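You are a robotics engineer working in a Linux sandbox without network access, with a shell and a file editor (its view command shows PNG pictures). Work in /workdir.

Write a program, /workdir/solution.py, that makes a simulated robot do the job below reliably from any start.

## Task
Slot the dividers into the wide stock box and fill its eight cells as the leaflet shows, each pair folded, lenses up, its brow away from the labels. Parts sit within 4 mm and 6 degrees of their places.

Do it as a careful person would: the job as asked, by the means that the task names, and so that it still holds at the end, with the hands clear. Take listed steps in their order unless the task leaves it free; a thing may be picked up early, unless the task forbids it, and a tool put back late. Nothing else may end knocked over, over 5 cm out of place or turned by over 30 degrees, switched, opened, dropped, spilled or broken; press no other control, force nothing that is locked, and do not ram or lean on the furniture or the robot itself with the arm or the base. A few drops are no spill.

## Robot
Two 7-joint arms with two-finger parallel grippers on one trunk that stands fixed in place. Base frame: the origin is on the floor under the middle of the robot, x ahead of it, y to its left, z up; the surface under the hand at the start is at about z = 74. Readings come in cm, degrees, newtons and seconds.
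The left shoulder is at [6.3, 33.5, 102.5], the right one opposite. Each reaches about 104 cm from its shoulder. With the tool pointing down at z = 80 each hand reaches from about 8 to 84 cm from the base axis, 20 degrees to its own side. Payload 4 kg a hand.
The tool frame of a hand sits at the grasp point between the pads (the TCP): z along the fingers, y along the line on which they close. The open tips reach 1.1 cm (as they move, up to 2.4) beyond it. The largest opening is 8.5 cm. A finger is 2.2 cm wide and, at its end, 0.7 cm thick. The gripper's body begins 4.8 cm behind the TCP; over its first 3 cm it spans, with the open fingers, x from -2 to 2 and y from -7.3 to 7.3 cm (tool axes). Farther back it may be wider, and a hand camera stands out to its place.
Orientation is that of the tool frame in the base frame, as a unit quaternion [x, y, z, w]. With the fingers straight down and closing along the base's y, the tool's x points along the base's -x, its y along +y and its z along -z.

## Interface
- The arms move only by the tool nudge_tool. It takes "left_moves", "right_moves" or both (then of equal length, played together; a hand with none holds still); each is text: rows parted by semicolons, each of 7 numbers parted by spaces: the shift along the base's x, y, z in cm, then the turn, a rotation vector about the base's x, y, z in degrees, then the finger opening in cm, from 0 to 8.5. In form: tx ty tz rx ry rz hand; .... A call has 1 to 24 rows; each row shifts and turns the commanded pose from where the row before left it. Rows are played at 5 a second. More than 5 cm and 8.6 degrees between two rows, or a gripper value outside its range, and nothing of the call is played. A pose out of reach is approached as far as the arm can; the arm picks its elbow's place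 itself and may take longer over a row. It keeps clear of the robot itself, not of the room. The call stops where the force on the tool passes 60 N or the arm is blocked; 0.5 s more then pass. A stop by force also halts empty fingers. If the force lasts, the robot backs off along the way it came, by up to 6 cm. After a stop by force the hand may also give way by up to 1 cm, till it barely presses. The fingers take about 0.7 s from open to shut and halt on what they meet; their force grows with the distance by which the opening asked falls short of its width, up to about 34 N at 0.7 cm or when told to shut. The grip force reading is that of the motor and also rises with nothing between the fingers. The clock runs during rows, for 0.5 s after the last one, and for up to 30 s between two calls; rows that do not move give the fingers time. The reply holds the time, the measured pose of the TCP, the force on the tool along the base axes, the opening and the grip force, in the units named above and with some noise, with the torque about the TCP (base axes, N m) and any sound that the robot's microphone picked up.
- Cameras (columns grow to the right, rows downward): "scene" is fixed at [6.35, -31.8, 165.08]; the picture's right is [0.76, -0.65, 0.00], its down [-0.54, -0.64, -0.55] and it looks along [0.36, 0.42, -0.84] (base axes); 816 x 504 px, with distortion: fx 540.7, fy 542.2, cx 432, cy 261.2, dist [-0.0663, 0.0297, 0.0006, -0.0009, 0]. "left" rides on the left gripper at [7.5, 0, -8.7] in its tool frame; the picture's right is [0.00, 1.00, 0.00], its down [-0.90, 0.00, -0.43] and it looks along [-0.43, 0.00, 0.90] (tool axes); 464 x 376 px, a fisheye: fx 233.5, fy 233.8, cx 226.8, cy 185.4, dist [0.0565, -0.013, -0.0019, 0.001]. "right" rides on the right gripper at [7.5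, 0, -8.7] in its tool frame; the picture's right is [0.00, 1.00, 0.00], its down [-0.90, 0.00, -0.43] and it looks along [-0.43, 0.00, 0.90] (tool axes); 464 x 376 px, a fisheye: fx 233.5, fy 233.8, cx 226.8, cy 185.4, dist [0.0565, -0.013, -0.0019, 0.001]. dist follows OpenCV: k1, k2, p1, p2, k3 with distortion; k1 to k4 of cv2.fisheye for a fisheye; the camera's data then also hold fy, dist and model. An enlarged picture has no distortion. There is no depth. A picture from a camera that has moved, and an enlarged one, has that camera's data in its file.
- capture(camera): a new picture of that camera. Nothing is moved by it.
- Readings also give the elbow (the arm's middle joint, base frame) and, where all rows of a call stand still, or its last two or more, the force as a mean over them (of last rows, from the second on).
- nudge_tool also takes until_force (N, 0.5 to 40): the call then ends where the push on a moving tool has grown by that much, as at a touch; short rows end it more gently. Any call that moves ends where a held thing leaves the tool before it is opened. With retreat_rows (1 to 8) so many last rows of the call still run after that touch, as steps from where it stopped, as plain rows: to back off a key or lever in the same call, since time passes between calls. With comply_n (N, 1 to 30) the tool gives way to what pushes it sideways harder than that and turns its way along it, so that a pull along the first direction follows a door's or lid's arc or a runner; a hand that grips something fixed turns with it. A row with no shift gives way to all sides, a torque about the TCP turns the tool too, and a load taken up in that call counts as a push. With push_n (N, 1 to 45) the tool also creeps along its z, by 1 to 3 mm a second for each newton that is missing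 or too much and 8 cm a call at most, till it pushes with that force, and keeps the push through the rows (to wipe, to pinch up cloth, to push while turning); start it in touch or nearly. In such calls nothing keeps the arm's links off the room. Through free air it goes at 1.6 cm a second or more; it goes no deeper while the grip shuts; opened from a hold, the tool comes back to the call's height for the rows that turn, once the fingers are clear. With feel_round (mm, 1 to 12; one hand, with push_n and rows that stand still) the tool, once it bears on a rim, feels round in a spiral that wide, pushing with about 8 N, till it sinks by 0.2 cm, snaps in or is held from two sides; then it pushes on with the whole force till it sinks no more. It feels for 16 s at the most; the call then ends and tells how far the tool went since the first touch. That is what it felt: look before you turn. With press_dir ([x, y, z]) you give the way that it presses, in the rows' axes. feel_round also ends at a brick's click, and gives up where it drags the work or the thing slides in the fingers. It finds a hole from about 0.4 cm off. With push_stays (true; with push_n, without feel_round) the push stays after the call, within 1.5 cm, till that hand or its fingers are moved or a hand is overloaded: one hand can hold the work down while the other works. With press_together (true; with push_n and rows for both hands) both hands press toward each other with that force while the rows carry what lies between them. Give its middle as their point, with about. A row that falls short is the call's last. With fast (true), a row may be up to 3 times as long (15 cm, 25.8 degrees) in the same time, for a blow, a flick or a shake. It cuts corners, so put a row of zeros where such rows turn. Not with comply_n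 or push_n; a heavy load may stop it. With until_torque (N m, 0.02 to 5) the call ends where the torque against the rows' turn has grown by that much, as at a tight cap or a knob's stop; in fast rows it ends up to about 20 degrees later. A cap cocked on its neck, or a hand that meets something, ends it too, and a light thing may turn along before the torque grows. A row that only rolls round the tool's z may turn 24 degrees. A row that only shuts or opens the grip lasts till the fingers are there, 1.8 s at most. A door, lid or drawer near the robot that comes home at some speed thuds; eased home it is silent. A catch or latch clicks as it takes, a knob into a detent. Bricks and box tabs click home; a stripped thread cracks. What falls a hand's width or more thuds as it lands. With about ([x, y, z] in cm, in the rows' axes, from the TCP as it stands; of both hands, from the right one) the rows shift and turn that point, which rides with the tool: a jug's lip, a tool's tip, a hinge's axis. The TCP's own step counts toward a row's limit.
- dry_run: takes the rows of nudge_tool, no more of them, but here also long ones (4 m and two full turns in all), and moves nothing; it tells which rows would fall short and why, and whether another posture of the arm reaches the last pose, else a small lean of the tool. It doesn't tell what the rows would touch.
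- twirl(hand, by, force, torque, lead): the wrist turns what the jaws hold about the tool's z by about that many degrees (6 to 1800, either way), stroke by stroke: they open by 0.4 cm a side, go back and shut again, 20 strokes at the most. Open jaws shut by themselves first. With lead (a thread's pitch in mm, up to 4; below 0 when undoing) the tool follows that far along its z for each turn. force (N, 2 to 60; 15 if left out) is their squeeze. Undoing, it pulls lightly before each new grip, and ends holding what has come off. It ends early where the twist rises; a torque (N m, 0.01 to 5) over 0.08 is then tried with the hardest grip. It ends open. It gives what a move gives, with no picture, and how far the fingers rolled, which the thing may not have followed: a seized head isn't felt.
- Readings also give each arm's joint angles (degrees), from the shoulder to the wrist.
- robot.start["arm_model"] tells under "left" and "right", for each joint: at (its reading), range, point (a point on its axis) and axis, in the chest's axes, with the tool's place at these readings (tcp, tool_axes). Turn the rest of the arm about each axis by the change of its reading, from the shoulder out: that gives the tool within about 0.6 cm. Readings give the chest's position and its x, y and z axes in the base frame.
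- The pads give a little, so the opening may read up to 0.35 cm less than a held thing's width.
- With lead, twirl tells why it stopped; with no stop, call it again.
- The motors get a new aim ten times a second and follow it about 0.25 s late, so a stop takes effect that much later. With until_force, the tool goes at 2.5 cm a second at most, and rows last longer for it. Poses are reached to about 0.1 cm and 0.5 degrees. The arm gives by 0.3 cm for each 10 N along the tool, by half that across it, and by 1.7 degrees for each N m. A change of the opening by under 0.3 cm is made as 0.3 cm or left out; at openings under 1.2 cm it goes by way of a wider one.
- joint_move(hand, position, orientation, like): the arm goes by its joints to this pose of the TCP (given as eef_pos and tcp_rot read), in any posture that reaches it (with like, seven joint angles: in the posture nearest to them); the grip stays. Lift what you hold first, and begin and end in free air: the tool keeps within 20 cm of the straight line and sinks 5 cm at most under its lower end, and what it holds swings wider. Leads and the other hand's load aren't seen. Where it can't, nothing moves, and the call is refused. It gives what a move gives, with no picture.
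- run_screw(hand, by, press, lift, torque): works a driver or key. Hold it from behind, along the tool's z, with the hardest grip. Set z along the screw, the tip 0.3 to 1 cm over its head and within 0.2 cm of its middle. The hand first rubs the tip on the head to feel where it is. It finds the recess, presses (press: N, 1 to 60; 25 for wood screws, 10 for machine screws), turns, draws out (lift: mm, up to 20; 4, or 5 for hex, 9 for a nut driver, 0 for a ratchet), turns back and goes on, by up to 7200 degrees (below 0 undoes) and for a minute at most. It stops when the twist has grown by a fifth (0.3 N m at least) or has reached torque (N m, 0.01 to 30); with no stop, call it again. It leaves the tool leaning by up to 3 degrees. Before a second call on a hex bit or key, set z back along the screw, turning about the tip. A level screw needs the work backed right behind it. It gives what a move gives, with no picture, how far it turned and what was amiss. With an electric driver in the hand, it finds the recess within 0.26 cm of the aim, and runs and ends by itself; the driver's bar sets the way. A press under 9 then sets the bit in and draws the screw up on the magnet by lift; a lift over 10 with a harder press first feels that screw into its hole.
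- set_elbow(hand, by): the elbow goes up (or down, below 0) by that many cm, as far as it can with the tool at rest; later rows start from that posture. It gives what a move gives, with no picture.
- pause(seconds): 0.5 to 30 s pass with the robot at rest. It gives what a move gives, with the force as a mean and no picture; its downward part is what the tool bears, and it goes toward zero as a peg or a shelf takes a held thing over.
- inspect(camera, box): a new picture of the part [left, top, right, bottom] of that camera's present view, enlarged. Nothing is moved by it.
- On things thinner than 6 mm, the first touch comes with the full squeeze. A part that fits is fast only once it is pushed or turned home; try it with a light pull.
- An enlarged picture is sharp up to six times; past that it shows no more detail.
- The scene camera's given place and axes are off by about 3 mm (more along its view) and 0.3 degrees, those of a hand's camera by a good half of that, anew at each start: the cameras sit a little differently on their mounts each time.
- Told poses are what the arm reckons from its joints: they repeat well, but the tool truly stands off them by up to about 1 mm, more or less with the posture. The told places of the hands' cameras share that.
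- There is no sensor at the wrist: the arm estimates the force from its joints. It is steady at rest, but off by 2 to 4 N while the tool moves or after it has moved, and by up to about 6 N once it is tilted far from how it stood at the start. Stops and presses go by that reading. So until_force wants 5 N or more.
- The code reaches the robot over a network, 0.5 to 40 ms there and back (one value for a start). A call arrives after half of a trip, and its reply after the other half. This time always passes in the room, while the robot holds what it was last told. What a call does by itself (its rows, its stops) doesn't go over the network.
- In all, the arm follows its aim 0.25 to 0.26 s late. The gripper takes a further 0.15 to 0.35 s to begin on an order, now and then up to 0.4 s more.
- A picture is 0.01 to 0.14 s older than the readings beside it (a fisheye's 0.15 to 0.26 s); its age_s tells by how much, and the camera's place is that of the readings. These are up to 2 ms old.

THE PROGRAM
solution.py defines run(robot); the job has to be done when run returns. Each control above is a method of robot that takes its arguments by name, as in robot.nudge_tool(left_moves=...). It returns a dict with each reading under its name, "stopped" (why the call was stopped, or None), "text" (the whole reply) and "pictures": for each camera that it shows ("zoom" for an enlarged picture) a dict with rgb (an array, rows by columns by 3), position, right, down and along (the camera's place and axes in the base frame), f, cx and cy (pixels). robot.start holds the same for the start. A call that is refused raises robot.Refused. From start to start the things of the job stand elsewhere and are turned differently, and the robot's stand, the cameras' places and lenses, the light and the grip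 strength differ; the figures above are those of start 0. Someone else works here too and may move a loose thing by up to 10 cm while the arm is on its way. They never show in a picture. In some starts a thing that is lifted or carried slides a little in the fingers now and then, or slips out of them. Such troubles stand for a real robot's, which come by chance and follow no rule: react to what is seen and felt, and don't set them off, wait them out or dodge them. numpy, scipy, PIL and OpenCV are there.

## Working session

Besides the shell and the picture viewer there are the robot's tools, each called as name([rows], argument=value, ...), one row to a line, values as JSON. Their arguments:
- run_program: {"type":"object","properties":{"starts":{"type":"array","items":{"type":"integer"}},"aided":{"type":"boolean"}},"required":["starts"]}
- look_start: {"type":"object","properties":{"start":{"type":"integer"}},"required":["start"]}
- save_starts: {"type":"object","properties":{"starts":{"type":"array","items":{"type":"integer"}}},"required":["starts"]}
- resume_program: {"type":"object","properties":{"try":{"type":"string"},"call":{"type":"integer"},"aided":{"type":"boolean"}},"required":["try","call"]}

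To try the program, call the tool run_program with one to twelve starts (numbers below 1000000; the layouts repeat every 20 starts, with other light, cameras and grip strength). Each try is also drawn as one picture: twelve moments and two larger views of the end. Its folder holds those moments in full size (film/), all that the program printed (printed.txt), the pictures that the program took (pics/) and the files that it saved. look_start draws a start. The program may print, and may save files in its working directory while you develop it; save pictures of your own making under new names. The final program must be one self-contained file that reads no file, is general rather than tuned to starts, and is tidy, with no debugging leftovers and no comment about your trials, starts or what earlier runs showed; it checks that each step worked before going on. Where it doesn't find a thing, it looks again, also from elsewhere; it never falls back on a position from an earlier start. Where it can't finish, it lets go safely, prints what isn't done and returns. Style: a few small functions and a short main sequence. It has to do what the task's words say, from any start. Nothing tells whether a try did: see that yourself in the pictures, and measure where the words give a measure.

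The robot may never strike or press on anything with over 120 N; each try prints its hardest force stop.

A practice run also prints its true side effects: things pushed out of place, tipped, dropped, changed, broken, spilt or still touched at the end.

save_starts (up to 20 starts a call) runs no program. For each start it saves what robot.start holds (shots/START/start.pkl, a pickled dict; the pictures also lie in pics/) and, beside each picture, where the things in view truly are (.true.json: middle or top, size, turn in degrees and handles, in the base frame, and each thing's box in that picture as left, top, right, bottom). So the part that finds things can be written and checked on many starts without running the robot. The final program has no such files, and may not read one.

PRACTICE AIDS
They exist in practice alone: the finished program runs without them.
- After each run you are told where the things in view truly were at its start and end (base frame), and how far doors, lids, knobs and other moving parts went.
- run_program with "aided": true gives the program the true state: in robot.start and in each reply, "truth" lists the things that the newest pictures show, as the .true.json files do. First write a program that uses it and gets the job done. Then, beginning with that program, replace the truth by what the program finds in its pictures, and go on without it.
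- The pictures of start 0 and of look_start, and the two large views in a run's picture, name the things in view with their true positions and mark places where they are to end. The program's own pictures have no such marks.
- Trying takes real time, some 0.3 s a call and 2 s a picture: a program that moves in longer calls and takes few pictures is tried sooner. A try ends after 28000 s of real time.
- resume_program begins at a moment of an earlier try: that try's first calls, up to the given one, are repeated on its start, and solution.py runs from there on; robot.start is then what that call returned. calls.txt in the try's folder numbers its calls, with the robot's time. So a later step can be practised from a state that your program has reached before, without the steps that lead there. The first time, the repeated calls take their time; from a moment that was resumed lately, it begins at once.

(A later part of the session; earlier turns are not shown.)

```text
truly, parts that move: right temple arm turns from 88 (shut) to 0 (open) degrees: 87.6 at the start, 87.6 to 87.6 on the way, 87.6 at the end; left temple arm turns from 85 (shut) to 0 (open) degrees: 85 at the start, 85 to 85 on the way, 85 at the end; right temple arm turns from 88 (shut) to 0 (open) degrees: 87.6 at the start, 87.6 to 87.6 on the way, 87.6 at the end; right temple arm turns from 88 (shut) to 0 (open) degrees: 87.6 at the start, 87.6 to 87.6 on the way, 87.6 at the end; right temple arm turns from 88 (shut) to 0 (open) degrees: 87.6 at the start, 87.6 to 87.6 on the way, 87.6 at the end; right temple arm turns from 88 (shut) to 0 (open) degrees: 87.6 at the start, 87.6 to 87.6 on the way, 87.6 at the end; left temple arm turns from 85 (shut) to 0 (open) degrees: 85 at the start, 85 to 85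 on the way, 85 at the end; left temple arm turns from 85 (shut) to 0 (open) degrees: 85 at the start, 85 to 85 on the way, 85 at the end

start 167: the program ran to its end; ended at 107 s after 141 calls; force stops 0; side effects: none; picture: runs/034_start167/film.png
truly, at the start (base frame, cm): brown divider middle [48.0, -29.7, 77.0], turned 0.0 degrees; white divider middle [60.1, 8.7, 77.0], turned -90.0 degrees; brown divider middle [48.0, -33.2, 77.0], turned 0.0 degrees; white divider middle [63.2, 8.7, 77.0], turned -90.0 degrees; brown divider middle [48.0, -36.7, 77.0], turned 0.0 degrees; white divider middle [66.3, 8.7, 77.0], turned -90.0 degrees; red sunglasses middle [62.3, -18.1, 76.2], turned -94.0 degrees; yellow sunglasses middle [37.4, 35.5, 76.2], turned -94.0 degrees; green sunglasses middle [45.7, -18.1, 76.2], turned -96.0 degrees; blue sunglasses middle [54.0, 35.5, 76.2], turned -96.0 degrees; red reading glasses middle [62.4, 35.5, 76.2], turned -85.0 degrees; yellow reading glasses middle [54.1, -18.1, 76.2], turned -88.0 degrees; green reading glasses middle [45.8, 35.5, 76.2], turned -88.0 degrees; blue reading glasses middle [37.5, -18.1, 76.2], turned -85.0 degrees; right temple arm middle [37.9, -17.5, 75.7], turned to 87.6 degrees (shut 88.0, open 0.0); left temple arm middle [46.5, -18.6, 75.1], turned to 85.0 degrees (shut 85.0, open 0.0)
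truly, at the end (base frame, cm): brown divider middle [46.7, -2.0, 77.1], turned -1.0 degrees; white divider middle [60.1, 8.7, 77.0], turned -90.0 degrees; brown divider middle [47.8, -24.7, 76.3], turned 1.0 degrees; white divider middle [63.2, 8.7, 77.0], turned -90.0 degrees; brown divider middle [48.0, -36.7, 77.0], turned 0.0 degrees; white divider middle [66.3, 8.7, 77.0], turned -90.0 degrees; red sunglasses middle [62.3, -18.1, 76.2], turned -94.0 degrees; yellow sunglasses middle [37.4, 35.5, 76.2], turned -94.0 degrees; green sunglasses middle [45.7, -18.1, 76.2], turned -96.0 degrees; blue sunglasses middle [54.0, 35.5, 76.2], turned -96.0 degrees; red reading glasses middle [62.4, 35.5, 76.2], turned -85.0 degrees; yellow reading glasses middle [54.1, -18.1, 76.2], turned -88.0 degrees; green reading glasses middle [45.8, 35.5, 76.2], turned -88.0 degrees; blue reading glasses middle [37.5, -18.1, 76.2], turned -85.0 degrees; left temple arm middle [46.5, -18.6, 75.1], turned to 85.0 degrees (shut 85.0, open 0.0); left temple arm middle [38.0, -18.5, 75.1], turned to 85.0 degrees (shut 85.0, open 0.0)
truly, parts that move: right temple arm turns from 88 (shut) to 0 (open) degrees: 87.6 at the start, 87.6 to 87.6 on the way, 87.6 at the end; left temple arm turns from 85 (shut) to 0 (open) degrees: 85 at the start, 85 to 85 on the way, 85 at the end; right temple arm turns from 88 (shut) to 0 (open) degrees: 87.6 at the start, 87.6 to 87.6 on the way, 87.6 at the end; right temple arm turns from 88 (shut) to 0 (open) degrees: 87.6 at the start, 87.6 to 87.6 on the way, 87.6 at the end; right temple arm turns from 88 (shut) to 0 (open) degrees: 87.6 at the start, 87.6 to 87.6 on the way, 87.6 at the end; right temple arm turns from 88 (shut) to 0 (open) degrees: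 87.6 at the start, 87.6 to 87.6 on the way, 87.6 at the end; left temple arm turns from 85 (shut) to 0 (open) degrees: 85 at the start, 85 to 85 on the way, 85 at the end; left temple arm turns from 85 (shut) to 0 (open) degrees: 85 at the start, 85 to 85 on the way, 85 at the end

start 168: the program ran to its end; ended at 239 s after 222 calls; force stops 0; side effects: none; picture: runs/034_start168/film.png
truly, at the start (base frame, cm): brown divider middle [48.0, -29.7, 77.0], turned 0.0 degrees; white divider middle [60.1, 8.7, 77.0], turned -90.0 degrees; brown divider middle [48.0, -33.2, 77.0], turned 0.0 degrees; white divider middle [63.2, 8.7, 77.0], turned -90.0 degrees; brown divider middle [48.0, -36.7, 77.0], turned 0.0 degrees; white divider middle [66.3, 8.7, 77.0], turned -90.0 degrees; red sunglasses middle [62.3, -18.1, 76.2], turned -94.0 degrees; yellow sunglasses middle [37.4, 35.5, 76.2], turned -94.0 degrees; green sunglasses middle [45.7, -18.1, 76.2], turned -96.0 degrees; blue sunglasses middle [54.0, 35.5, 76.2], turned -96.0 degrees; red reading glasses middle [62.4, 35.5, 76.2], turned -85.0 degrees; yellow reading glasses middle [54.1, -18.1, 76.2], turned -88.0 degrees; green reading glasses middle [45.8, 35.5, 76.2], turned -88.0 degrees; blue reading glasses middle [37.5, -18.1, 76.2], turned -85.0 degrees; right temple arm middle [46.3, 36.1, 75.7], turned to 87.6 degrees (shut 88.0, open 0.0); left temple arm middle [46.3, 35.1, 75.1], turned to 85.0 degrees (shut 85.0, open 0.0)
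truly, at the end (base frame, cm): brown divider middle [47.8, -7.0, 80.1], turned 1.0 degrees; white divider middle [43.7, -17.7, 81.8], turned -87.0 degrees; brown divider middle [47.9, -21.9, 79.4], turned 1.0 degrees; white divider middle [60.2, 4.5, 77.9], turned -89.0 degrees; brown divider middle [48.1, -36.8, 80.0], turned 1.0 degrees; white divider middle [66.3, 8.7, 77.0], turned -90.0 degrees; red sunglasses middle [62.3, -18.1, 76.2], turned -94.0 degrees; yellow sunglasses middle [37.4, 35.5, 76.2], turned -94.0 degrees; blue sunglasses middle [54.0, 35.5, 76.2], turned -96.0 degrees; red reading glasses middle [62.4, 35.5, 76.2], turned -85.0 degrees; green reading glasses middle [45.8, 35.5, 76.2], turned -88.0 degrees; stock box board middle [50.0, 3.5, 75.0], turned -90.0 degrees; right temple arm middle [63.1, -17.6, 75.7], turned to 87.6 degrees (shut 88.0, open 0.0); left temple arm middle [63.1, -18.6, 75.1], turned to 85.0 degrees (shut 85.0, open 0.0); stock box leaflet middle [84.8, 11.8, 87.3], turned -83.0 degrees; wide stock box middle [47.9, -21.9, 78.6], turned -89.0 degrees
truly, parts that move: right temple arm turns from 88 (shut) to 0 (open) degrees: 87.6 at the start, 87.6 to 87.6 on the way, 87.6 at the end; left temple arm turns from 85 (shut) to 0 (open) degrees: 85 at the start, 85 to 85 on the way, 85 at the end; right temple arm turns from 88 (shut) to 0 (open) degrees: 87.6 at the start, 87.6 to 87.6 on the way, 87.6 at the end; right temple arm turns from 88 (shut) to 0 (open) degrees: 87.6 at the start, 87.6 to 87.6 on the way, 87.6 at the end; right temple arm turns from 88 (shut) to 0 (open) degrees: 87.6 at the start, 87.6 to 87.6 on the way, 87.6 at the end; right temple arm turns from 88 (shut) to 0 (open) degrees: 87.6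 at the start, 87.6 to 87.6 on the way, 87.6 at the end; left temple arm turns from 85 (shut) to 0 (open) degrees: 85 at the start, 85 to 85 on the way, 85 at the end; left temple arm turns from 85 (shut) to 0 (open) degrees: 85 at the start, 85 to 85 on the way, 85 at the end

start 169: the program ran to its end; ended at 111 s after 141 calls; force stops 0; side effects: none; picture: runs/034_start169/film.png
truly, at the start (base frame, cm): brown divider middle [53.0, -39.7, 77.0], turned 0.0 degrees; white divider middle [65.1, -1.3, 77.0], turned -90.0 degrees; brown divider middle [53.0, -43.2, 77.0], turned 0.0 degrees; white divider middle [68.2, -1.3, 77.0], turned -90.0 degrees; brown divider middle [53.0, -46.7, 77.0], turned 0.0 degrees; white divider middle [71.3, -1.3, 77.0], turned -90.0 degrees; red sunglasses middle [67.3, -28.1, 76.2], turned -94.0 degrees; yellow sunglasses middle [42.4, 25.5, 76.2], turned -94.0 degrees; green sunglasses middle [50.7, -28.1, 76.2], turned -96.0 degrees; blue sunglasses middle [59.0, 25.5, 76.2], turned -96.0 degrees; red reading glasses middle [67.4, 25.5, 76.2], turned -85.0 degrees; yellow reading glasses middle [59.1, -28.1, 76.2], turned -88.0 degrees; green reading glasses middle [50.8, 25.5, 76.2], turned -88.0 degrees; blue reading glasses middle [42.5, -28.1, 76.2], turned -85.0 degrees; right temple arm middle [51.3, 26.1, 75.7], turned to 87.6 degrees (shut 88.0, open 0.0); left temple arm middle [51.3, 25.1, 75.1], turned to 85.0 degrees (shut 85.0, open 0.0)
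truly, at the end (base frame, cm): brown divider middle [51.1, 2.8, 77.1], turned -1.0 degrees; white divider middle [65.1, -1.3, 77.0], turned -90.0 degrees; brown divider middle [53.2, -29.2, 77.1], turned 0.0 degrees; white divider middle [68.2, -1.3, 77.0], turned -90.0 degrees; brown divider middle [53.0, -46.7, 77.0], turned 0.0 degrees; white divider middle [71.3, -1.3, 77.0], turned -90.0 degrees; red sunglasses middle [67.3, -28.1, 76.2], turned -94.0 degrees; yellow sunglasses middle [42.4, 25.5, 76.2], turned -94.0 degrees; green sunglasses middle [50.7, -28.1, 76.2], turned -96.0 degrees; blue sunglasses middle [59.0, 25.5, 76.2], turned -96.0 degrees; red reading glasses middle [67.4, 25.5, 76.2], turned -85.0 degrees; yellow reading glasses middle [59.1, -28.1, 76.2], turned -88.0 degrees; green reading glasses middle [50.8, 25.5, 76.2], turned -88.0 degrees; blue reading glasses middle [42.5, -28.1, 76.2], turned -85.0 degrees; left temple arm middle [51.5, -28.6, 75.1], turned to 85.0 degrees (shut 85.0, open 0.0); left temple arm middle [43.0, -28.5, 75.1], turned to 85.0 degrees (shut 85.0, open 0.0)
truly, parts that move: right temple arm turns from 88 (shut) to 0 (open) degrees: 87.6 at the start, 87.6 to 87.7 on the way, 87.7 at the end; left temple arm turns from 85 (shut) to 0 (open) degrees: 85 at the start, 85 to 85 on the way, 85 at the end; right temple arm turns from 88 (shut) to 0 (open) degrees: 87.6 at the start, 87.6 to 87.6 on the way, 87.6 at the end; right temple arm turns from 88 (shut) to 0 (open) degrees: 87.6 at the start, 87.6 to 87.6 on the way, 87.6 at the end; right temple arm turns from 88 (shut) to 0 (open) degrees: 87.6 at the start, 87.6 to 87.6 on the way, 87.6 at the end; right temple arm turns from 88 (shut) to 0 (open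) degrees: 87.6 at the start, 87.6 to 87.6 on the way, 87.6 at the end; right temple arm turns from 88 (shut) to 0 (open) degrees: 87.6 at the start, 87.6 to 87.6 on the way, 87.6 at the end; left temple arm turns from 85 (shut) to 0 (open) degrees: 85 at the start, 85 to 85 on the way, 85 at the end

start 170: the program ran to its end; ended at 207 s after 187 calls; force stops 0; side effects: none; picture: runs/034_start170/film.png
truly, at the start (base frame, cm): brown divider middle [48.0, -39.7, 77.0], turned 0.0 degrees; white divider middle [60.1, -1.3, 77.0], turned -90.0 degrees; brown divider middle [48.0, -43.2, 77.0], turned 0.0 degrees; white divider middle [63.2, -1.3, 77.0], turned -90.0 degrees; brown divider middle [48.0, -46.7, 77.0], turned 0.0 degrees; white divider middle [66.3, -1.3, 77.0], turned -90.0 degrees; red sunglasses middle [62.3, -28.1, 76.2], turned -94.0 degrees; yellow sunglasses middle [37.4, 25.5, 76.2], turned -94.0 degrees; green sunglasses middle [45.7, -28.1, 76.2], turned -96.0 degrees; blue sunglasses middle [54.0, 25.5, 76.2], turned -96.0 degrees; red reading glasses middle [71.9, 25.0, 75.3], turned 37.0 degrees; yellow reading glasses middle [54.1, -28.1, 76.2], turned -88.0 degrees; green reading glasses middle [45.8, 25.5, 76.2], turned -88.0 degrees; blue reading glasses middle [37.5, -28.1, 76.2], turned -85.0 degrees; right temple arm middle [54.6, -27.5, 75.7], turned to 87.6 degrees (shut 88.0, open 0.0); right temple arm middle [46.3, 26.1, 75.7], turned to 87.6 degrees (shut 88.0, open 0.0)
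truly, at the end (base frame, cm): brown divider middle [44.8, 13.4, 77.4], turned 1.0 degrees; white divider middle [46.9, -1.5, 79.4], turned -90.0 degrees; brown divider middle [44.9, -1.5, 77.4], turned 1.0 degrees; white divider middle [54.9, -1.4, 79.4], turned -90.0 degrees; brown divider middle [45.1, -16.4, 77.4], turned 1.0 degrees; white divider middle [66.3, -1.3, 77.0], turned -90.0 degrees; red sunglasses middle [62.3, -28.1, 76.2], turned -94.0 degrees; yellow sunglasses middle [37.4, 25.5, 76.2], turned -94.0 degrees; green sunglasses middle [45.7, -28.1, 76.2], turned -96.0 degrees; blue sunglasses middle [54.0, 25.5, 76.2], turned -96.0 degrees; red reading glasses middle [71.9, 25.0, 75.3], turned 37.0 degrees; yellow reading glasses middle [54.1, -28.1, 76.2], turned -88.0 degrees; green reading glasses middle [45.8, 25.5, 76.2], turned -88.0 degrees; blue reading glasses middle [37.5, -28.1, 76.2], turned -85.0 degrees; wide stock box middle [44.9, -1.5, 76.6], turned -89.0 degrees; stock box board middle [50.0, -6.5, 75.0], turned -90.0 degrees
truly, parts that move: right temple arm turns from 88 (shut) to 0 (open) degrees: 87.6 at the start, 87.6 to 87.6 on the way, 87.6 at the end; right temple arm turns from 88 (shut) to 0 (open) degrees: 87.6 at the start, 87.6 to 87.6 on the way, 87.6 at the end; right temple arm turns from 88 (shut) to 0 (open) degrees: 87.6 at the start, 87.6 to 87.6 on the way, 87.6 at the end; left temple arm turns from 85 (shut) to 0 (open) degrees: 85 at the start, 85 to 85 on the way, 85 at the end; right temple arm turns from 88 (shut) to 0 (open) degrees: 87.6 at the start, 87.6 to 87.6 on the way, 87.6 at the end; right temple arm turns from 88 (shut) to 0 (open) degrees: 87.6 at the start, 87.6 to 87.6 on the way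, 87.6 at the end; left temple arm turns from 85 (shut) to 0 (open) degrees: 85 at the start, 85 to 85 on the way, 85 at the end; left temple arm turns from 85 (shut) to 0 (open) degrees: 85 at the start, 85 to 85 on the way, 85 at the end

start 172: the program ran to its end; ended at 122 s after 143 calls; force stops 0; side effects: none; picture: runs/034_start172/film.png
truly, at the start (base frame, cm): brown divider middle [43.0, -34.7, 77.0], turned 0.0 degrees; white divider middle [55.1, 3.7, 77.0], turned -90.0 degrees; brown divider middle [43.0, -38.2, 77.0], turned 0.0 degrees; white divider middle [58.2, 3.7, 77.0], turned -90.0 degrees; brown divider middle [43.0, -41.7, 77.0], turned 0.0 degrees; white divider middle [61.3, 3.7, 77.0], turned -90.0 degrees; red sunglasses middle [57.3, -23.1, 76.2], turned -94.0 degrees; yellow sunglasses middle [32.4, 30.5, 76.2], turned -94.0 degrees; green sunglasses middle [40.7, -23.1, 76.2], turned -96.0 degrees; blue sunglasses middle [49.0, 30.5, 76.2], turned -96.0 degrees; red reading glasses middle [57.4, 30.5, 76.2], turned -85.0 degrees; yellow reading glasses middle [49.1, -23.1, 76.2], turned -88.0 degrees; green reading glasses middle [40.8, 30.5, 76.2], turned -88.0 degrees; blue reading glasses middle [32.5, -23.1, 76.2], turned -85.0 degrees; right temple arm middle [49.6, -22.5, 75.7], turned to 87.6 degrees (shut 88.0, open 0.0); right temple arm middle [49.9, 31.0, 75.7], turned to 87.6 degrees (shut 88.0, open 0.0)
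truly, at the end (base frame, cm): brown divider middle [40.0, 18.2, 77.0], turned 0.0 degrees; white divider middle [55.1, 3.7, 77.0], turned -90.0 degrees; brown divider middle [42.1, -17.0, 77.3], turned -1.0 degrees; white divider middle [58.2, 3.7, 77.0], turned -90.0 degrees; brown divider middle [43.0, -41.7, 77.0], turned 0.0 degrees; white divider middle [61.3, 3.7, 77.0], turned -90.0 degrees; red sunglasses middle [57.3, -23.1, 76.2], turned -94.0 degrees; yellow sunglasses middle [32.4, 30.5, 76.2], turned -94.0 degrees; green sunglasses middle [40.7, -23.1, 76.2], turned -96.0 degrees; blue sunglasses middle [49.0, 30.5, 76.2], turned -96.0 degrees; red reading glasses middle [57.4, 30.5, 76.2], turned -85.0 degrees; yellow reading glasses middle [49.1, -23.1, 76.2], turned -88.0 degrees; green reading glasses middle [40.8, 30.5, 76.2], turned -88.0 degrees; blue reading glasses middle [32.5, -23.1, 76.2], turned -85.0 degrees; right temple arm middle [41.6, -22.6, 75.7], turned to 87.6 degrees (shut 88.0, open 0.0); right temple arm middle [32.9, -22.5, 75.7], turned to 87.6 degrees (shut 88.0, open 0.0)
truly, parts that move: right temple arm turns from 88 (shut) to 0 (open) degrees: 87.6 at the start, 87.6 to 87.6 on the way, 87.6 at the end; right temple arm turns from 88 (shut) to 0 (open) degrees: 87.6 at the start, 87.6 to 87.6 on the way, 87.6 at the end; right temple arm turns from 88 (shut) to 0 (open) degrees: 87.6 at the start, 87.6 to 87.6 on the way, 87.6 at the end; right temple arm turns from 88 (shut) to 0 (open) degrees: 87.6 at the start, 87.6 to 87.6 on the way, 87.6 at the end; left temple arm turns from 85 (shut) to 0 (open) degrees: 85 at the start, 85 to 85 on the way, 85 at the end; right temple arm turns from 88 (shut) to 0 (open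) degrees: 87.6 at the start, 87.6 to 87.6 on the way, 87.6 at the end; right temple arm turns from 88 (shut) to 0 (open) degrees: 87.6 at the start, 87.6 to 87.6 on the way, 87.6 at the end; left temple arm turns from 85 (shut) to 0 (open) degrees: 85 at the start, 85 to 85 on the way, 85 at the end
```

```bash
cd /workdir; wc -l src/*.py; cat dev/build.sh; ls runs | tail -30; cat src/a_geometry.py
```

```text
  125 src/a_geometry.py
  352 src/b_vision.py
  261 src/c_robot.py
  366 src/d_steps.py
 1104 total
#!/bin/bash
cd /workdir
cat src/a_geometry.py src/b_vision.py src/c_robot.py src/d_steps.py > solution.py
[ "$1" = debug ] && sed "/^#FAULT/r dev/${2:-none}.py" dev/debug.py >> solution.py
python -m pyflakes solution.py 2>/dev/null; python -c "import ast;ast.parse(open('/workdir/solution.py').read())"; wc -l solution.py
029_start125
029_start130
029_start131
029_start135
029_start136
029_start137
029_start138
030_start136
031_start136
032_start136
033_start140
033_start141
033_start142
033_start143
033_start146
033_start147
033_start158
033_start159
034_start160
034_start161
034_start162
034_start163
034_start164
034_start165
034_start166
034_start167
034_start168
034_start169
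034_start170
034_start172
"""Slots the dividers into the wide stock box and fills its eight cells as the leaflet shows.

Lengths are in cm and angles in degrees; a pose is a 4 x 4 matrix in the base frame.
"""
from collections import namedtuple
from contextlib import suppress
from functools import lru_cache
from itertools import count, cycle, product

import cv2
import numpy as np
from scipy import ndimage
from scipy.optimize import least_squares
from scipy.spatial import cKDTree
from scipy.spatial.transform import Rotation

inv, norm = np.linalg.inv, np.linalg.norm


class Failed(Exception):
    """A step did not work out."""


# ---------------------------------------------------------------- geometry

def frame(x=0.0, y=0.0, z=0.0, yaw=0.0, pitch=0.0, roll=0.0):
    T = np.eye(4)
    T[:3, :3] = Rotation.from_euler('ZYX', [yaw, pitch, roll], degrees=True).as_matrix()
    T[:3, 3] = x, y, z
    return T


def offset(v):
    """The pose given by a shift and a rotation vector."""
    T = frame(*v[:3])
    T[:3, :3] = Rotation.from_rotvec(v[3:], degrees=True).as_matrix()
    return T


def difference(A, B):
    """Shift and rotation vector of B in the axes of A."""
    T = inv(A) @ B
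    return np.r_[T[:3, 3], Rotation.from_matrix(T[:3, :3]).as_rotvec(degrees=True)]


def apply(T, points):
    return np.asarray(points, float) @ T[:3, :3].T + T[:3, 3]


def up(T, height):
    return frame(z=height) @ T


def yaw_of(T):
    """The heading of a pose, taken from its y axis so that it holds for any pitch."""
    return np.degrees(np.arctan2(-T[0, 1], T[1, 1]))


def pitch_of(T):
    return np.degrees(np.arctan2(-T[2, 0], T[2, 2]))


def unit(v):
    return v / (norm(v, axis=-1, keepdims=True) + 1e-12)


# ---------------------------------------------------------------- the kit
# The box's frame lies in the middle of its rim: x away from the labels, which face the robot, y to the left.
# A divider's frame lies in the middle of its top edge, x along it.
# A pair's frame has x toward the brow and z out of the lenses.

TABLE, RIM_OVER_TABLE, RIM_OVER_BOARD, BOX_DEPTH = 74.0, 4.4, 3.5, 3.1
DIVIDER_HEIGHT, DIVIDER_LENGTH = 4.2, {'brown': 23.9, 'white': 32.9}
SEATS = {**{('brown', place): frame(0, y, 1.1) for place, y in (('left', 14.9), ('middle', 0), ('right', -14.9))},
         **{('white', place): frame(x, 0, 1.1, 90) for place, x in (('near', -5.9), ('middle', 0), ('far', 5.9))}}
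ROWS = {'blue': 8.85, 'green': 2.95, 'yellow': -2.95, 'red': -8.85}
COLUMNS = {'sunglasses': 7.45, 'reading glasses': -7.45}
RESTING, PAIR_HEIGHT = frame(roll=4.5), 1.3
CELLS = {(colour, kind): frame(ROWS[colour], COLUMNS[kind], PAIR_HEIGHT - BOX_DEPTH) @ RESTING
         for kind in COLUMNS for colour in ROWS}
DOWN = frame(roll=180)


def in_box(box, T):
    return np.all(abs((inv(box) @ T)[:2, 3]) < (13.4, 19.5))


def stripe(start, end, width, normal=(0, 0, 1)):
    """Pieces of a thin face (or of an edge, at width 0): rows of middle, half span, direction across and width."""
    start, span = np.array(start, float), np.subtract(end, start)
    n = max(1, round(norm(span)))
    return np.array([[*start + span * (i + 0.5) / n, *span * 0.4 / n, *unit(np.cross(span, normal)), width]
                     for i in range(n)])


def wire(scale):
    """A folded pair as a chain of balls: rows of x, y, z, radius and whether it belongs to the front."""
    scale = np.array([scale, 1, 1, 1])
    rim = [(1.35, 5.87, .32, .27), (.05, 5.89, .32, .17), (-1.24, 5.53, .31, .16), (-1.9, 4.77, .36, .16),
           (-2.08, 3.37, .46, .16), (-1.89, 1.92, .55, .16), (-1.16, 1.21, .57, .16), (0, .92, .57, .17),
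           (1.28, .96, .64, .28), (1.98, 1.76, .6, .31), (2.1, 3.5, .52, .31), (1.97, 5, .36, .32)]
    front = [[(1.42, 6.77, -.12, .26), *rim, rim[0]], [(.66, .85, .57, .19), (1.02, 0, .67, .28)]]
    temples = [[(1.48, 6.59, -.46, .23), (1.38, .57, -.56, .19), (.8, -2.66, -.61, .16), (-1.3, -5.6, -.61, .17)],
               [(1.53, -6.53, -.52, .24), (1.41, -.45, -1.05, .17), (.8, 2.56, -1.44, .14), (-1.34, 5.53, -1.65, .2)]]
    lines = [line * scale * [1, side, 1, 1] for line in front for side in (1, -1)]
    lines += [np.r_[line[:2] * scale, line[2:]] for line in temples]
    return np.array([[*ball, i < 4] for i, line in enumerate(lines) for a, b in zip(line, line[1:])
                     for ball in np.linspace(a, b, round(norm(b - a) / 0.12), endpoint=False)])


WIRES = {'sunglasses': wire(1.0), 'reading glasses': wire(0.79)}
LENSES = np.array([[x, y * side, 0.4] for x, y, side in product((-0.7, 0, 0.7), (2.4, 3.4, 4.4), (1, -1))])
RIM = np.vstack([stripe([x, -16, 0], [x, 16, 0], 0.7) for x in (-12, 12)] +
                [stripe([-11, y, 0], [11, y, 0], 0.3) for y in (-16.72, 16.72)])
TOPS = {seat: stripe(*apply(T, np.outer([-0.45, 0.45], [DIVIDER_LENGTH[seat[0]], 0, 0])), 0.3)
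        for seat, T in SEATS.items()}
PADS = np.vstack([stripe(np.multiply(a, [1, s, 1]), np.multiply(b, [1, s, 1]), 0, n) for s in (1, -1) for a, b, n in (
    ([0.96, 4.45, 1.1], [0.96, 4.6, 1.1], (0, 0, 1)), ([0.96, 4.6, 1.1], [0.96, 4.75, 1.1], (0, 0, 1)),
    ([-0.8, 4.23, 1.1], [0.7, 4.23, 1.1], (0, 0, 1)), ([-1.08, 4.25, -1.0], [-1.08, 4.23, 0.7], (1, 0, 0)))])


WALLS = np.vstack([np.linspace((x, -16.7, top - z), (x, 16.7, top - z), 90) for z in (0.15, 1.4, 2.6, 3.6)
                   for x, top in ((-12, 0), (-11.8, 0), (-5.9, 1.1), (0, 1.1), (5.9, 1.1), (11.8, 0), (12, 0))] +
                  [np.linspace((-12, y, top - z), (12, y, top - z), 70) for z in (0.15, 1.4, 2.6, 3.6)
                   for y, top in ((-16.7, 0), (-14.9, 1.1), (0, 1.1), (14.9, 1.1), (16.7, 0))])
```

```bash
cd /workdir; cat src/b_vision.py
```

```text
# ---------------------------------------------------------------- pictures

# Half the outline of the shut and of the open gripper, where its camera sees it on the tool's yz plane.
SHUT = np.array([(0, -4.2), (0, -4.2), (0, -2.2), (0, 1), (0, 4.1), (1.1, 4.1), (1.7, -.1), (3.4, -.7), (7.6, -5.7), (9, -11)])
OPEN = np.array([(0, -4.2), (2.8, -4.2), (3.8, -3.3), (3.9, 0), (4.9, 2.5), (5.8, 2.5), (6.8, -1.7), (8.9, -2.6), (9.1, -6.6),
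                 (9, -11)])


def log_colours(picture, blur):
    return np.log(cv2.GaussianBlur(np.asarray(picture['rgb'], np.float32), (0, 0), blur) + 8)


class View:
    """A fisheye picture with the pose of its camera and a mask of what the gripper leaves clear."""

    def __init__(self, picture, tool, mount, opening, scale):
        self.camera, self.eye, self.scale = tool @ mount, (tool @ mount)[:3, 3], scale
        self.focus = scale * np.array([picture['f'], picture['fy']])
        self.centre = scale * np.array([picture['cx'], picture['cy']]) - 0.5
        self.bend = [*picture['dist'][::-1], 1]
        self.log = cv2.resize(log_colours(picture, 0.6), None, fx=scale, fy=scale)
        half = SHUT + (OPEN - SHUT) * (max(opening, 0) / 8.5) ** np.array([1, 2.5])
        gripper = self.project(apply(tool, np.insert(np.r_[half, half[::-1] * [-1, 1]], 0, 0, axis=1)))
        clear = np.zeros(self.log.shape[:2], np.float32)
        cv2.circle(clear, self.centre.astype(int).tolist(), int(1.1 * self.focus[0]), 1, -1)
        self.clear = cv2.erode(cv2.fillPoly(clear, [gripper.round().astype(np.int32)], 0), np.ones((5 * scale,) * 2))

    def parts(self, points):
        """The ninths of the picture that show these points: left, top, right and bottom in the camera's pixels."""
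        size = np.array(self.clear.shape[::-1]) // (3 * self.scale)
        cells = np.clip(self.project(points)[self.shows(points)] // (size * self.scale), 0, 2).astype(int)
        return [np.r_[cell * size, (cell + 1) * size] for cell in np.unique(cells, axis=0)]

    def sharpen(self, part, zoom):
        """Takes the fine detail of that part from an enlargement, which has no distortion and its own exposure."""
        left, top, right, bottom = part * self.scale
        y, x = np.mgrid[top:bottom, left:right]
        rays = self.rays(np.c_[x.ravel(), y.ravel()]) @ self.camera[:3, :3]
        pixels = np.float32(rays[:, :2] / rays[:, 2:] * zoom['f'] + [zoom['cx'] - 0.5, zoom['cy'] - 0.5])
        fine = cv2.remap(log_colours(zoom, 0.8), pixels.reshape(*x.shape, 2), None, cv2.INTER_LINEAR,
                         borderMode=cv2.BORDER_REPLICATE)
        self.log[y, x] = fine + cv2.blur(self.log[y, x] - fine, (61, 61))

    def project(self, points):
        p = apply(inv(self.camera), points)
        r = norm(p[..., :2], axis=-1, keepdims=True) + 1e-9
        angle = np.arctan2(r, p[..., 2:])
        return p[..., :2] / r * angle * np.polyval(self.bend, angle ** 2) * self.focus + self.centre

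    def rays(self, pixels):
        p = (pixels - self.centre) / self.focus
        table = np.linspace(0, 1.5, 300)
        angle = np.interp(norm(p, axis=1, keepdims=True), table * np.polyval(self.bend, table ** 2), table)
        return np.c_[unit(p) * np.sin(angle), np.cos(angle)] @ self.camera[:3, :3].T

    def ground(self, rays, z):
        return self.eye + rays[:, :3] * (z - self.eye[2]) / np.minimum(rays[:, 2:3], -0.05)

    def sample(self, image, points):
        pixels = self.project(points).astype(np.float32).reshape(len(points), -1, 2)
        return cv2.remap(image, pixels, None, cv2.INTER_LINEAR).reshape(points.shape[:-1] + image.shape[2:])

    def shows(self, points):
        return self.sample(self.clear, points) > 0.9

    @lru_cache(16)
    def tint(self, colour, least=0.25):
        """Mask of the pixels that have this frame colour, without its blur into the dark."""
        u, v = self.log[..., 0] - self.log[..., 1], self.log[..., 1] - self.log[..., 2]
        light, clipped, cool = self.log.max(2), self.log[..., 0] > 5.45, 0.4 * cv2.blur(v, (41, 41)).clip(0) - v
        tests = {'red': (u, u - 0.8 * v), 'yellow': (v - 1.3 * u, 4 * u + clipped), 'blue': (cool, cool - 0.3 * u),
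                 'green': (0.7 * v - 0.85 * u, 4 * v, 0.25 - 2.5 * u - clipped)}[colour]
        light = light * (np.min(tests, axis=0) > least)
        return (light > np.maximum(cv2.dilate(light, np.ones((3, 3))) - 0.5 / (4 * least), 3.7)).astype(np.float32)


# ---------------------------------------------------------------- seeing the box and the dividers

STEP = 0.025


def cross_sections(view, T, model, shifts):
    """The colours across each piece of a model, and whether the picture shows them."""
    points = apply(T, model[:, None, None, :3] + model[:, None, None, 6:9] * shifts[:, None, None] +
                   model[:, None, None, 3:6] * np.linspace(-1, 1, 5)[:, None])
    return view.sample(view.log, points).mean(2), view.shows(points).all(2)


def stripe_response(view, T, model, reach):
    """How much each piece looks like the middle of a lit top face, for sideways shifts up to reach."""
    n, pad = int(reach / STEP), 24
    shifts = np.arange(-n - pad, n + pad + 1) * STEP
    colour, shown = cross_sections(view, T, model, shifts)
    edge = norm(np.roll(colour, -2, 1) - np.roll(colour, 2, 1), axis=2) * shown
    light, half = colour.mean(2), np.round(model[:, 9:] / 2 / STEP).astype(int)

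    def at(image, shift):
        return np.take_along_axis(image, np.arange(pad, pad + 2 * n + 1) + shift, 1)
    lit = at(light, 0 * half) > np.minimum(at(light, -half - 5), at(light, half + 5))
    return np.sqrt(at(edge, -half) * at(edge, half)) * lit, shifts[pad:-pad]


def brink_response(view, T, model, reach, side):
    """The same for a view from one side: the top is lighter than the face and differs from what lies behind."""
    shifts = np.arange(-int(reach / STEP), int(reach / STEP) + 1) * STEP
    (behind, _), (rear, _), (top, shown), (face, _), (lower, _) = (
        cross_sections(view, T, model, shifts + side * y) for y in (-0.23, -0.07, 0.09, 0.21, 0.5))
    steps = np.minimum((top - face).mean(2), (top - lower).mean(2)), abs(rear - behind).mean(2) - 0.01
    return 0.8 * np.clip(steps, 0, 0.15).sum(0) * shown, shifts


def match_stripes(view, T, model, reach):
    """Model points, the pixels at which they show, and weighted picture directions across their stripes."""
    response, shifts = stripe_response(view, T, model, reach)
    best, peak = response.argmax(1), response.max(1)
    good = (peak > 0.04) & (best > 0) & (best < len(shifts) - 1)
    if not good.any():
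        return np.zeros((1, 3)), np.zeros((1, 2)), np.zeros((1, 2))
    near = (np.maximum(response - 0.7 * peak[:, None], 0) * (abs(shifts - shifts[best, None]) < 0.13))[good]
    model = model[good]
    seen = model[:, :3] + model[:, 6:9] * (near @ shifts / near.sum(1))[:, None]
    pixels, along, across = (view.project(apply(T, seen + 0.1 * d)) for d in (0, model[:, 3:6], model[:, 6:9]))
    normal = unit(along - pixels)[:, ::-1] * [1, -1]
    per_cm = 10 * abs(((across - pixels) * normal).sum(1))
    return model[:, :3], pixels, normal * (np.minimum(peak[good] / 0.12, 1) / np.maximum(per_cm, 10))[:, None]


def fit_stripes(view, T, model, spread, reaches):
    """The pose near T at which a model of thin faces best explains the picture."""
    v, spread = np.zeros(6), np.array(spread)
    for reach in reaches:
        points, pixels, normal = match_stripes(view, T @ offset(v * spread), model, reach)

        def misfit(v):
            r = ((view.project(apply(T @ offset(v * spread), points)) - pixels) * normal).sum(1) / (0.13 * reach)
            return np.r_[np.sign(r) * np.sqrt(2 * np.log1p(r * r / 2)), v]
        v = least_squares(misfit, np.zeros(6), max_nfev=30, xtol=1e-4, ftol=1e-4).x
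    return T @ offset(v * spread)


def camera_from_pads(view, tool):
    """The camera's true pose, from where it sees the wide-open finger pads against a light ground."""
    ground = np.median(view.sample(view.log, apply(tool, [[0, y, 1.1] for y in range(-3, 4)]))[:, 0])
    view.log, view.clear[:] = np.maximum(view.log[..., [0, 0, 0]], ground - 0.4), 1
    seen = fit_stripes(view, tool, PADS, [0.22] * 3 + [0.1] * 3, (0.8, 0.3, 0.15))
    return tool @ inv(seen) @ view.camera


def fit_box(view, T, tops, reaches=(0.6, 0.3, 0.2), rise=0.1):
    """The share of the visible rim that is confirmed, and the pose of the box with these tops of walls and dividers."""
    T = fit_stripes(view, T, tops, [1, 1, rise, 0.01, 0.01, 3], reaches)
    confirmed = stripe_response(view, T, RIM, 0.12)[0].max(1) > 0.05
    return confirmed.sum() / max(view.shows(apply(T, RIM[:, :3])).sum(), 0.4 * len(RIM)), T


def plan_view(view, T, half, step):
    """The picture laid flat on the xy plane of T, rows along x; the last channel tells where it shows that plane."""
    x, y = np.meshgrid(*[np.arange(-half, half + step / 2, step)] * 2, indexing='ij')
    return view.sample(np.dstack([view.log, view.clear]), apply(T, np.stack([x, y, 0 * x], -1)))


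def turned(plan, angle):
    """A plan view in axes that are turned by this angle about its middle."""
    middle = (len(plan) - 1) / 2
    return cv2.warpAffine(plan, cv2.getRotationMatrix2D((middle, middle), -angle, 1), plan.shape[:2])


def ridges(plan, gap, slack):
    """From 0 to 1: how much a plan view is lighter than on both sides, this many pixels away along y."""
    light, shown = plan[..., 0] + plan[..., 1] + plan[..., 2], plan[..., 3] > 0.9
    sides = np.maximum(np.roll(light, gap, 1), np.roll(light, -gap, 1))
    shown = shown & np.roll(shown, gap, 1) & np.roll(shown, -gap, 1)
    return cv2.dilate(np.clip((light - sides) / 0.36, 0, 1) * shown, np.ones((1, slack)))


def search_box(view, around, tops):
    """Like fit_box, from afar: looks for four light wall tops round a warm-coloured floor."""
    half, step = 45, 0.2
    whole, found = plan_view(view, around, half, step), []
    for yaw in np.arange(-39, 40, 1.5):
        plan = turned(whole, yaw)
        sides = cv2.blur(ridges(plan, 3, 5), (1, 110))
        ends = cv2.blur(ridges(plan.transpose(1, 0, 2), 4, 5).T, (160, 1))
        warm = np.clip(plan[..., 0] - plan[..., 2], 0, 0.5) * plan[..., 3]
        beside = cv2.blur(warm, (40, 110))
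        score = (np.roll(sides, 84, 1) + np.roll(sides, -84, 1) + np.roll(ends, 60, 0) + np.roll(ends, -60, 0) +
                 6 * (cv2.blur(warm, (160, 110)) - np.maximum(np.roll(beside, 120, 1), np.roll(beside, -120, 1))))
        x, y = np.array(np.unravel_index(score.argmax(), score.shape)) * step - half
        found.append((score.max(), around @ frame(yaw=yaw) @ frame(x, y)))
    T = best_of(found)[1]
    return best_of(fit_box(view, T @ frame(y=y), tops, (0.9, 0.5, 0.25), 0.3) for y in (0, -1.4, 1.4))


def search_dividers(views, box, kind):
    """Rough poses of dividers that stand beside the box, the clearest first: light lines on which two views agree."""
    half, step, length, least = 60, 0.1, DIVIDER_LENGTH[kind], 0.35 if kind == 'brown' else 0.6
    around = box @ frame(z=DIVIDER_HEIGHT - RIM_OVER_BOARD, yaw=yaw_of(SEATS[kind, 'middle']))
    plans, found, n = [plan_view(view, around, half, step) for view in views], [], round(length / step)
    for yaw in np.arange(-6, 7, 1.5):
        once = twice = np.float32(0)
        for lines in (ridges(turned(plan, yaw), 4, 3) for plan in plans):
            once, twice = np.maximum(once, lines), np.maximum(twice, np.minimum(once, lines))
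        beyond = cv2.blur(twice, (1, 30))
        score = cv2.blur(twice, (1, n)) - 0.25 * (np.roll(beyond, n // 2 + 18, 0) + np.roll(beyond, -n // 2 - 18, 0))
        for peak in np.argwhere((score > least) & (score == cv2.dilate(score, np.ones((n, 15))))):
            found.append((score[tuple(peak)], around @ frame(yaw=yaw) @ frame(*peak * step - half)))
    kept = []
    for _, T in sorted(found, key=lambda f: -f[0]):
        beside = not any(in_box(box, T @ frame(x)) for x in (-length / 4, length / 4))
        if beside and all(norm(difference(K, T)[:2] / [length, 2]) > 1 for K in kept):
            kept.append(T)
    return kept


def top_lines(view, T, length, reach):
    """From 0 to 1, by piece along the x of T and by sideways shift: how much it looks like a divider's top."""
    model, aside = stripe([length / 2, 0, 0], [-length / 2, 0, 0], 0.3), apply(inv(T), view.eye)[1]
    response, shifts = (stripe_response(view, T, model, reach) if abs(aside) < 4 else
                        brink_response(view, T, model, reach, np.sign(aside)))
    return np.tanh(response / 0.2), model[:, 0], shifts, view.shows(apply(T, model[:, :3]))


def sight_plane(view, T, length, low, high, trust=0.5):
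    """The plane through the camera and a divider's top, sought from y = low to high, with some trust in T."""
    lines, along, shifts, shown = top_lines(view, T, length, max(-low, high))
    a, b = (ends.ravel() for ends in np.meshgrid(*[np.flatnonzero((shifts >= low) & (shifts <= high))] * 2))
    lines = lines[np.arange(len(along)), np.round(a[:, None] + np.outer(b - a, along / length + 0.5)).astype(int)]
    best = (lines.sum(1) * np.exp(-trust * np.maximum(abs(shifts[a]), abs(shifts[b])).clip(0.3))).argmax()
    if np.sum(lines[best] > 0.2) < 0.65 * max(shown.sum(), 0.5 * length):
        raise Failed('no divider to be seen there')
    ends = apply(T, [[-length / 2, shifts[a[best]], 0], [length / 2, shifts[b[best]], 0]])
    normal = unit(np.cross(*(ends - view.eye)))
    return np.r_[normal, -normal @ view.eye]


def divider_in_planes(T, length, planes):
    """The pose of a divider near T whose top lies in both planes."""
    local = np.array(planes) @ T
    ends = apply(T, [[x, *np.linalg.solve(local[:, 1:3], -local[:, 3] - local[:, 0] * x)]
                     for x in (-length / 2, length / 2)])
    x, y, z = unit(ends[1] - ends[0])
    return frame(*ends.mean(0), np.degrees(np.arctan2(y, x)), -np.degrees(np.arcsin(z)))


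def divider_shift(beside, over, T, length):
    """How far a divider lies along the x of T: its top runs through both views, up to an upright edge."""
    x, face, run = np.arange(-9, 9, STEP), 0.15 * np.sign(apply(inv(T), beside.eye)[1]), 0
    for lines, along, _, shown in (top_lines(view, T, length + 20, 0.1) for view in (beside, over)):
        run += np.clip(length / 2 + 0.5 - abs(along - x[:, None]), 0, 1) @ ((lines.max(1) - 0.4) * shown)
    points = apply(T, [[(end, face * (z < 0), z) for z in (0, -0.45, -1, -1.6)] for end in x + length / 2])
    slope = ndimage.gaussian_filter1d(beside.sample(beside.log, points), 3, axis=0, order=1) / STEP
    edge = norm(slope, axis=2) * beside.shows(points)
    clarity = np.tanh(edge / 0.5).mean(1) * np.exp(0.7 * (run - run.max()))
    if clarity.max() < 0.3:
        raise Failed('its end does not show')
    edge = edge.mean(1) * (abs(x - x[clarity.argmax()]) < 0.5)
    return np.average(x, weights=np.maximum(edge - 0.6 * edge.max(), 0))


# ---------------------------------------------------------------- seeing the glasses

def best_of(scored):
    return max(scored, key=lambda item: item[0], default=(0, None))


@lru_cache(16)
def outline(view, colour):
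    """The border of all that has this colour: rows of a ray and the outward direction across it."""
    mask = view.tint(colour)
    border = np.r_[np.argwhere(np.diff(mask, axis=0)) + [0.5, 0], np.argwhere(np.diff(mask, axis=1)) + [0, 0.5]]
    slopes = [ndimage.map_coordinates(s, border.T, order=1) for s in np.gradient(cv2.GaussianBlur(mask, (0, 0), 1))]
    rays = view.rays(border[:, ::-1])
    return np.c_[rays, unit(view.rays((border - unit(np.transpose(slopes)))[:, ::-1]) - rays)]


def wire_gaps(view, border, T, balls):
    """For each border ray: the ball that would make it, the outward direction, the gap that way and the distance."""
    eye, rays, out = apply(inv(T), view.eye), border[:, :3] @ T[:3, :3], border[:, 3:] @ T[:3, :3]
    near = cKDTree(unit(balls[:, :3] - eye)).query(rays - out * 0.22 / norm(eye), 6)[1]
    aside = balls[near, :3] + balls[near, 3:4] * out[:, None] - eye
    aside -= (aside * rays[:, None]).sum(2, keepdims=True) * rays[:, None]
    best = np.arange(len(rays)), norm(aside, axis=2).argmin(1)
    return balls[near[best], :3], out, (aside[best] * out).sum(1), norm(aside[best], axis=1)


def unhidden(balls, eye):
    """The balls of a pair without those of the temples that lie behind its lenses."""
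    if eye[2] < 3:
        return balls
    x, y, _ = (eye + (balls[:, :3] - eye) * (eye[2] - 0.4) / (eye[2] - balls[:, 2:3])).T
    return balls[(balls[:, 4] > 0) | (abs(x) > balls[:, 0].max()) | (abs(y) > 6) | (abs(y) < 0.9)]


def fit_pair(views, name, T, spread, reach):
    """A score from 0 to 1 and the pose near T at which the pair follows the border of its colour in these views."""
    sights, balls = [], WIRES[name[1]]
    for view in views:
        border = outline(view, name[0])
        border = border[wire_gaps(view, border, T, balls)[3] < 1.5 * reach]
        if len(border) < 60:
            return 0, T
        sights.append((view, border[::len(border) // 500 + 1], unhidden(balls, apply(inv(T), view.eye))))
    v, prior = np.zeros(6), np.diag(np.array(spread, float) ** -2)
    for near in np.maximum(reach * 0.8 ** np.arange(14), 0.2):
        found = [wire_gaps(view, border, T @ offset(v), shown) for view, border, shown in sights]
        points, out, gap, distance = map(np.concatenate, zip(*found))
        slope = np.c_[out, np.radians(np.cross(points, out))]
        weight = 200 / len(gap) / near ** 2 / (1 + (distance / near) ** 4)
        v -= 1.3 * np.linalg.solve(prior + slope.T @ (slope * weight[:, None]), prior @ v + slope.T @ (gap * weight))
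    T = T @ offset(v)
    return min(pair_score(view, border, name, T) for view, border, _ in sights), T


def pair_score(view, border, name, T):
    """How well a pair of this colour and kind at T explains the picture; lenses down needs clear evidence."""
    (colour, kind), balls = name, WIRES[name[1]]
    explained = np.mean(np.exp(-(wire_gaps(view, border, T, balls)[3] / 0.25) ** 2))
    front = apply(T, balls[balls[:, 4] > 0, :3])
    covered = view.sample(view.tint(colour, 0.1), front)
    covered = covered.sum() / max(np.maximum(view.shows(front), covered).sum(), 0.6 * len(front))
    dark = np.mean(view.sample(view.log, apply(T, LENSES)).max(1) < 3.9)
    doubt = 0.4 if abs(unit(view.eye - T[:3, 3]) @ T[:3, 2]) > 0.5 else 0.8
    lenses = (1 if (dark > 0.3) == (kind == 'sunglasses') else doubt) * (1 if T[2, 2] > -0.5 else 0.85)
    return explained * covered * lenses


def pair_guesses(view, border, z):
    """Poses to start from, for each patch of the border that is about as long as a pair."""
    points = view.ground(border, z)[:, :2]
    points = points[norm(points - view.eye[:2], axis=1) < 32]
    cells = tuple(np.round((points - view.eye[:2]) / 0.4).astype(int).T + 82)
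    grid = np.zeros((165, 165), bool)
    grid[cells] = True
    labels = ndimage.label(ndimage.binary_dilation(grid))[0][cells]
    for patch in (points[labels == label] for label in np.flatnonzero(np.bincount(labels) > 60)):
        axes = np.linalg.eigh(np.cov(patch.T))[1]
        low, high = np.percentile(patch @ axes, [1, 99], axis=0)
        if 8 < high[1] - low[1] < 18:
            yaw = np.degrees(np.arctan2(axes[1, 0], axes[0, 0]))
            for flip, pitch in product((0, 180), (0, 66, 180, -70)):
                yield frame(*axes @ (low + high) / 2, z, yaw + flip, pitch) @ RESTING


def search_pair(view, name, z, *starts):
    """Like fit_pair, for the best of all that the view shows at about this height."""
    score, T = best_of(fit_pair([view], name, T, [1.5, 1.5, 1, 5, 20, 10], 1.5)
                       for T in (*starts, *pair_guesses(view, outline(view, name[0]), z)))
    if not score:
        return 0, None
    level = abs(pitch_of(T)) < 17
    T = T @ frame(pitch=-pitch_of(T) * level)
    return fit_pair([view], name, T, [0.5, 0.5, 0.5, 3, 0.5 if level else 10, 5], 0.5)
```

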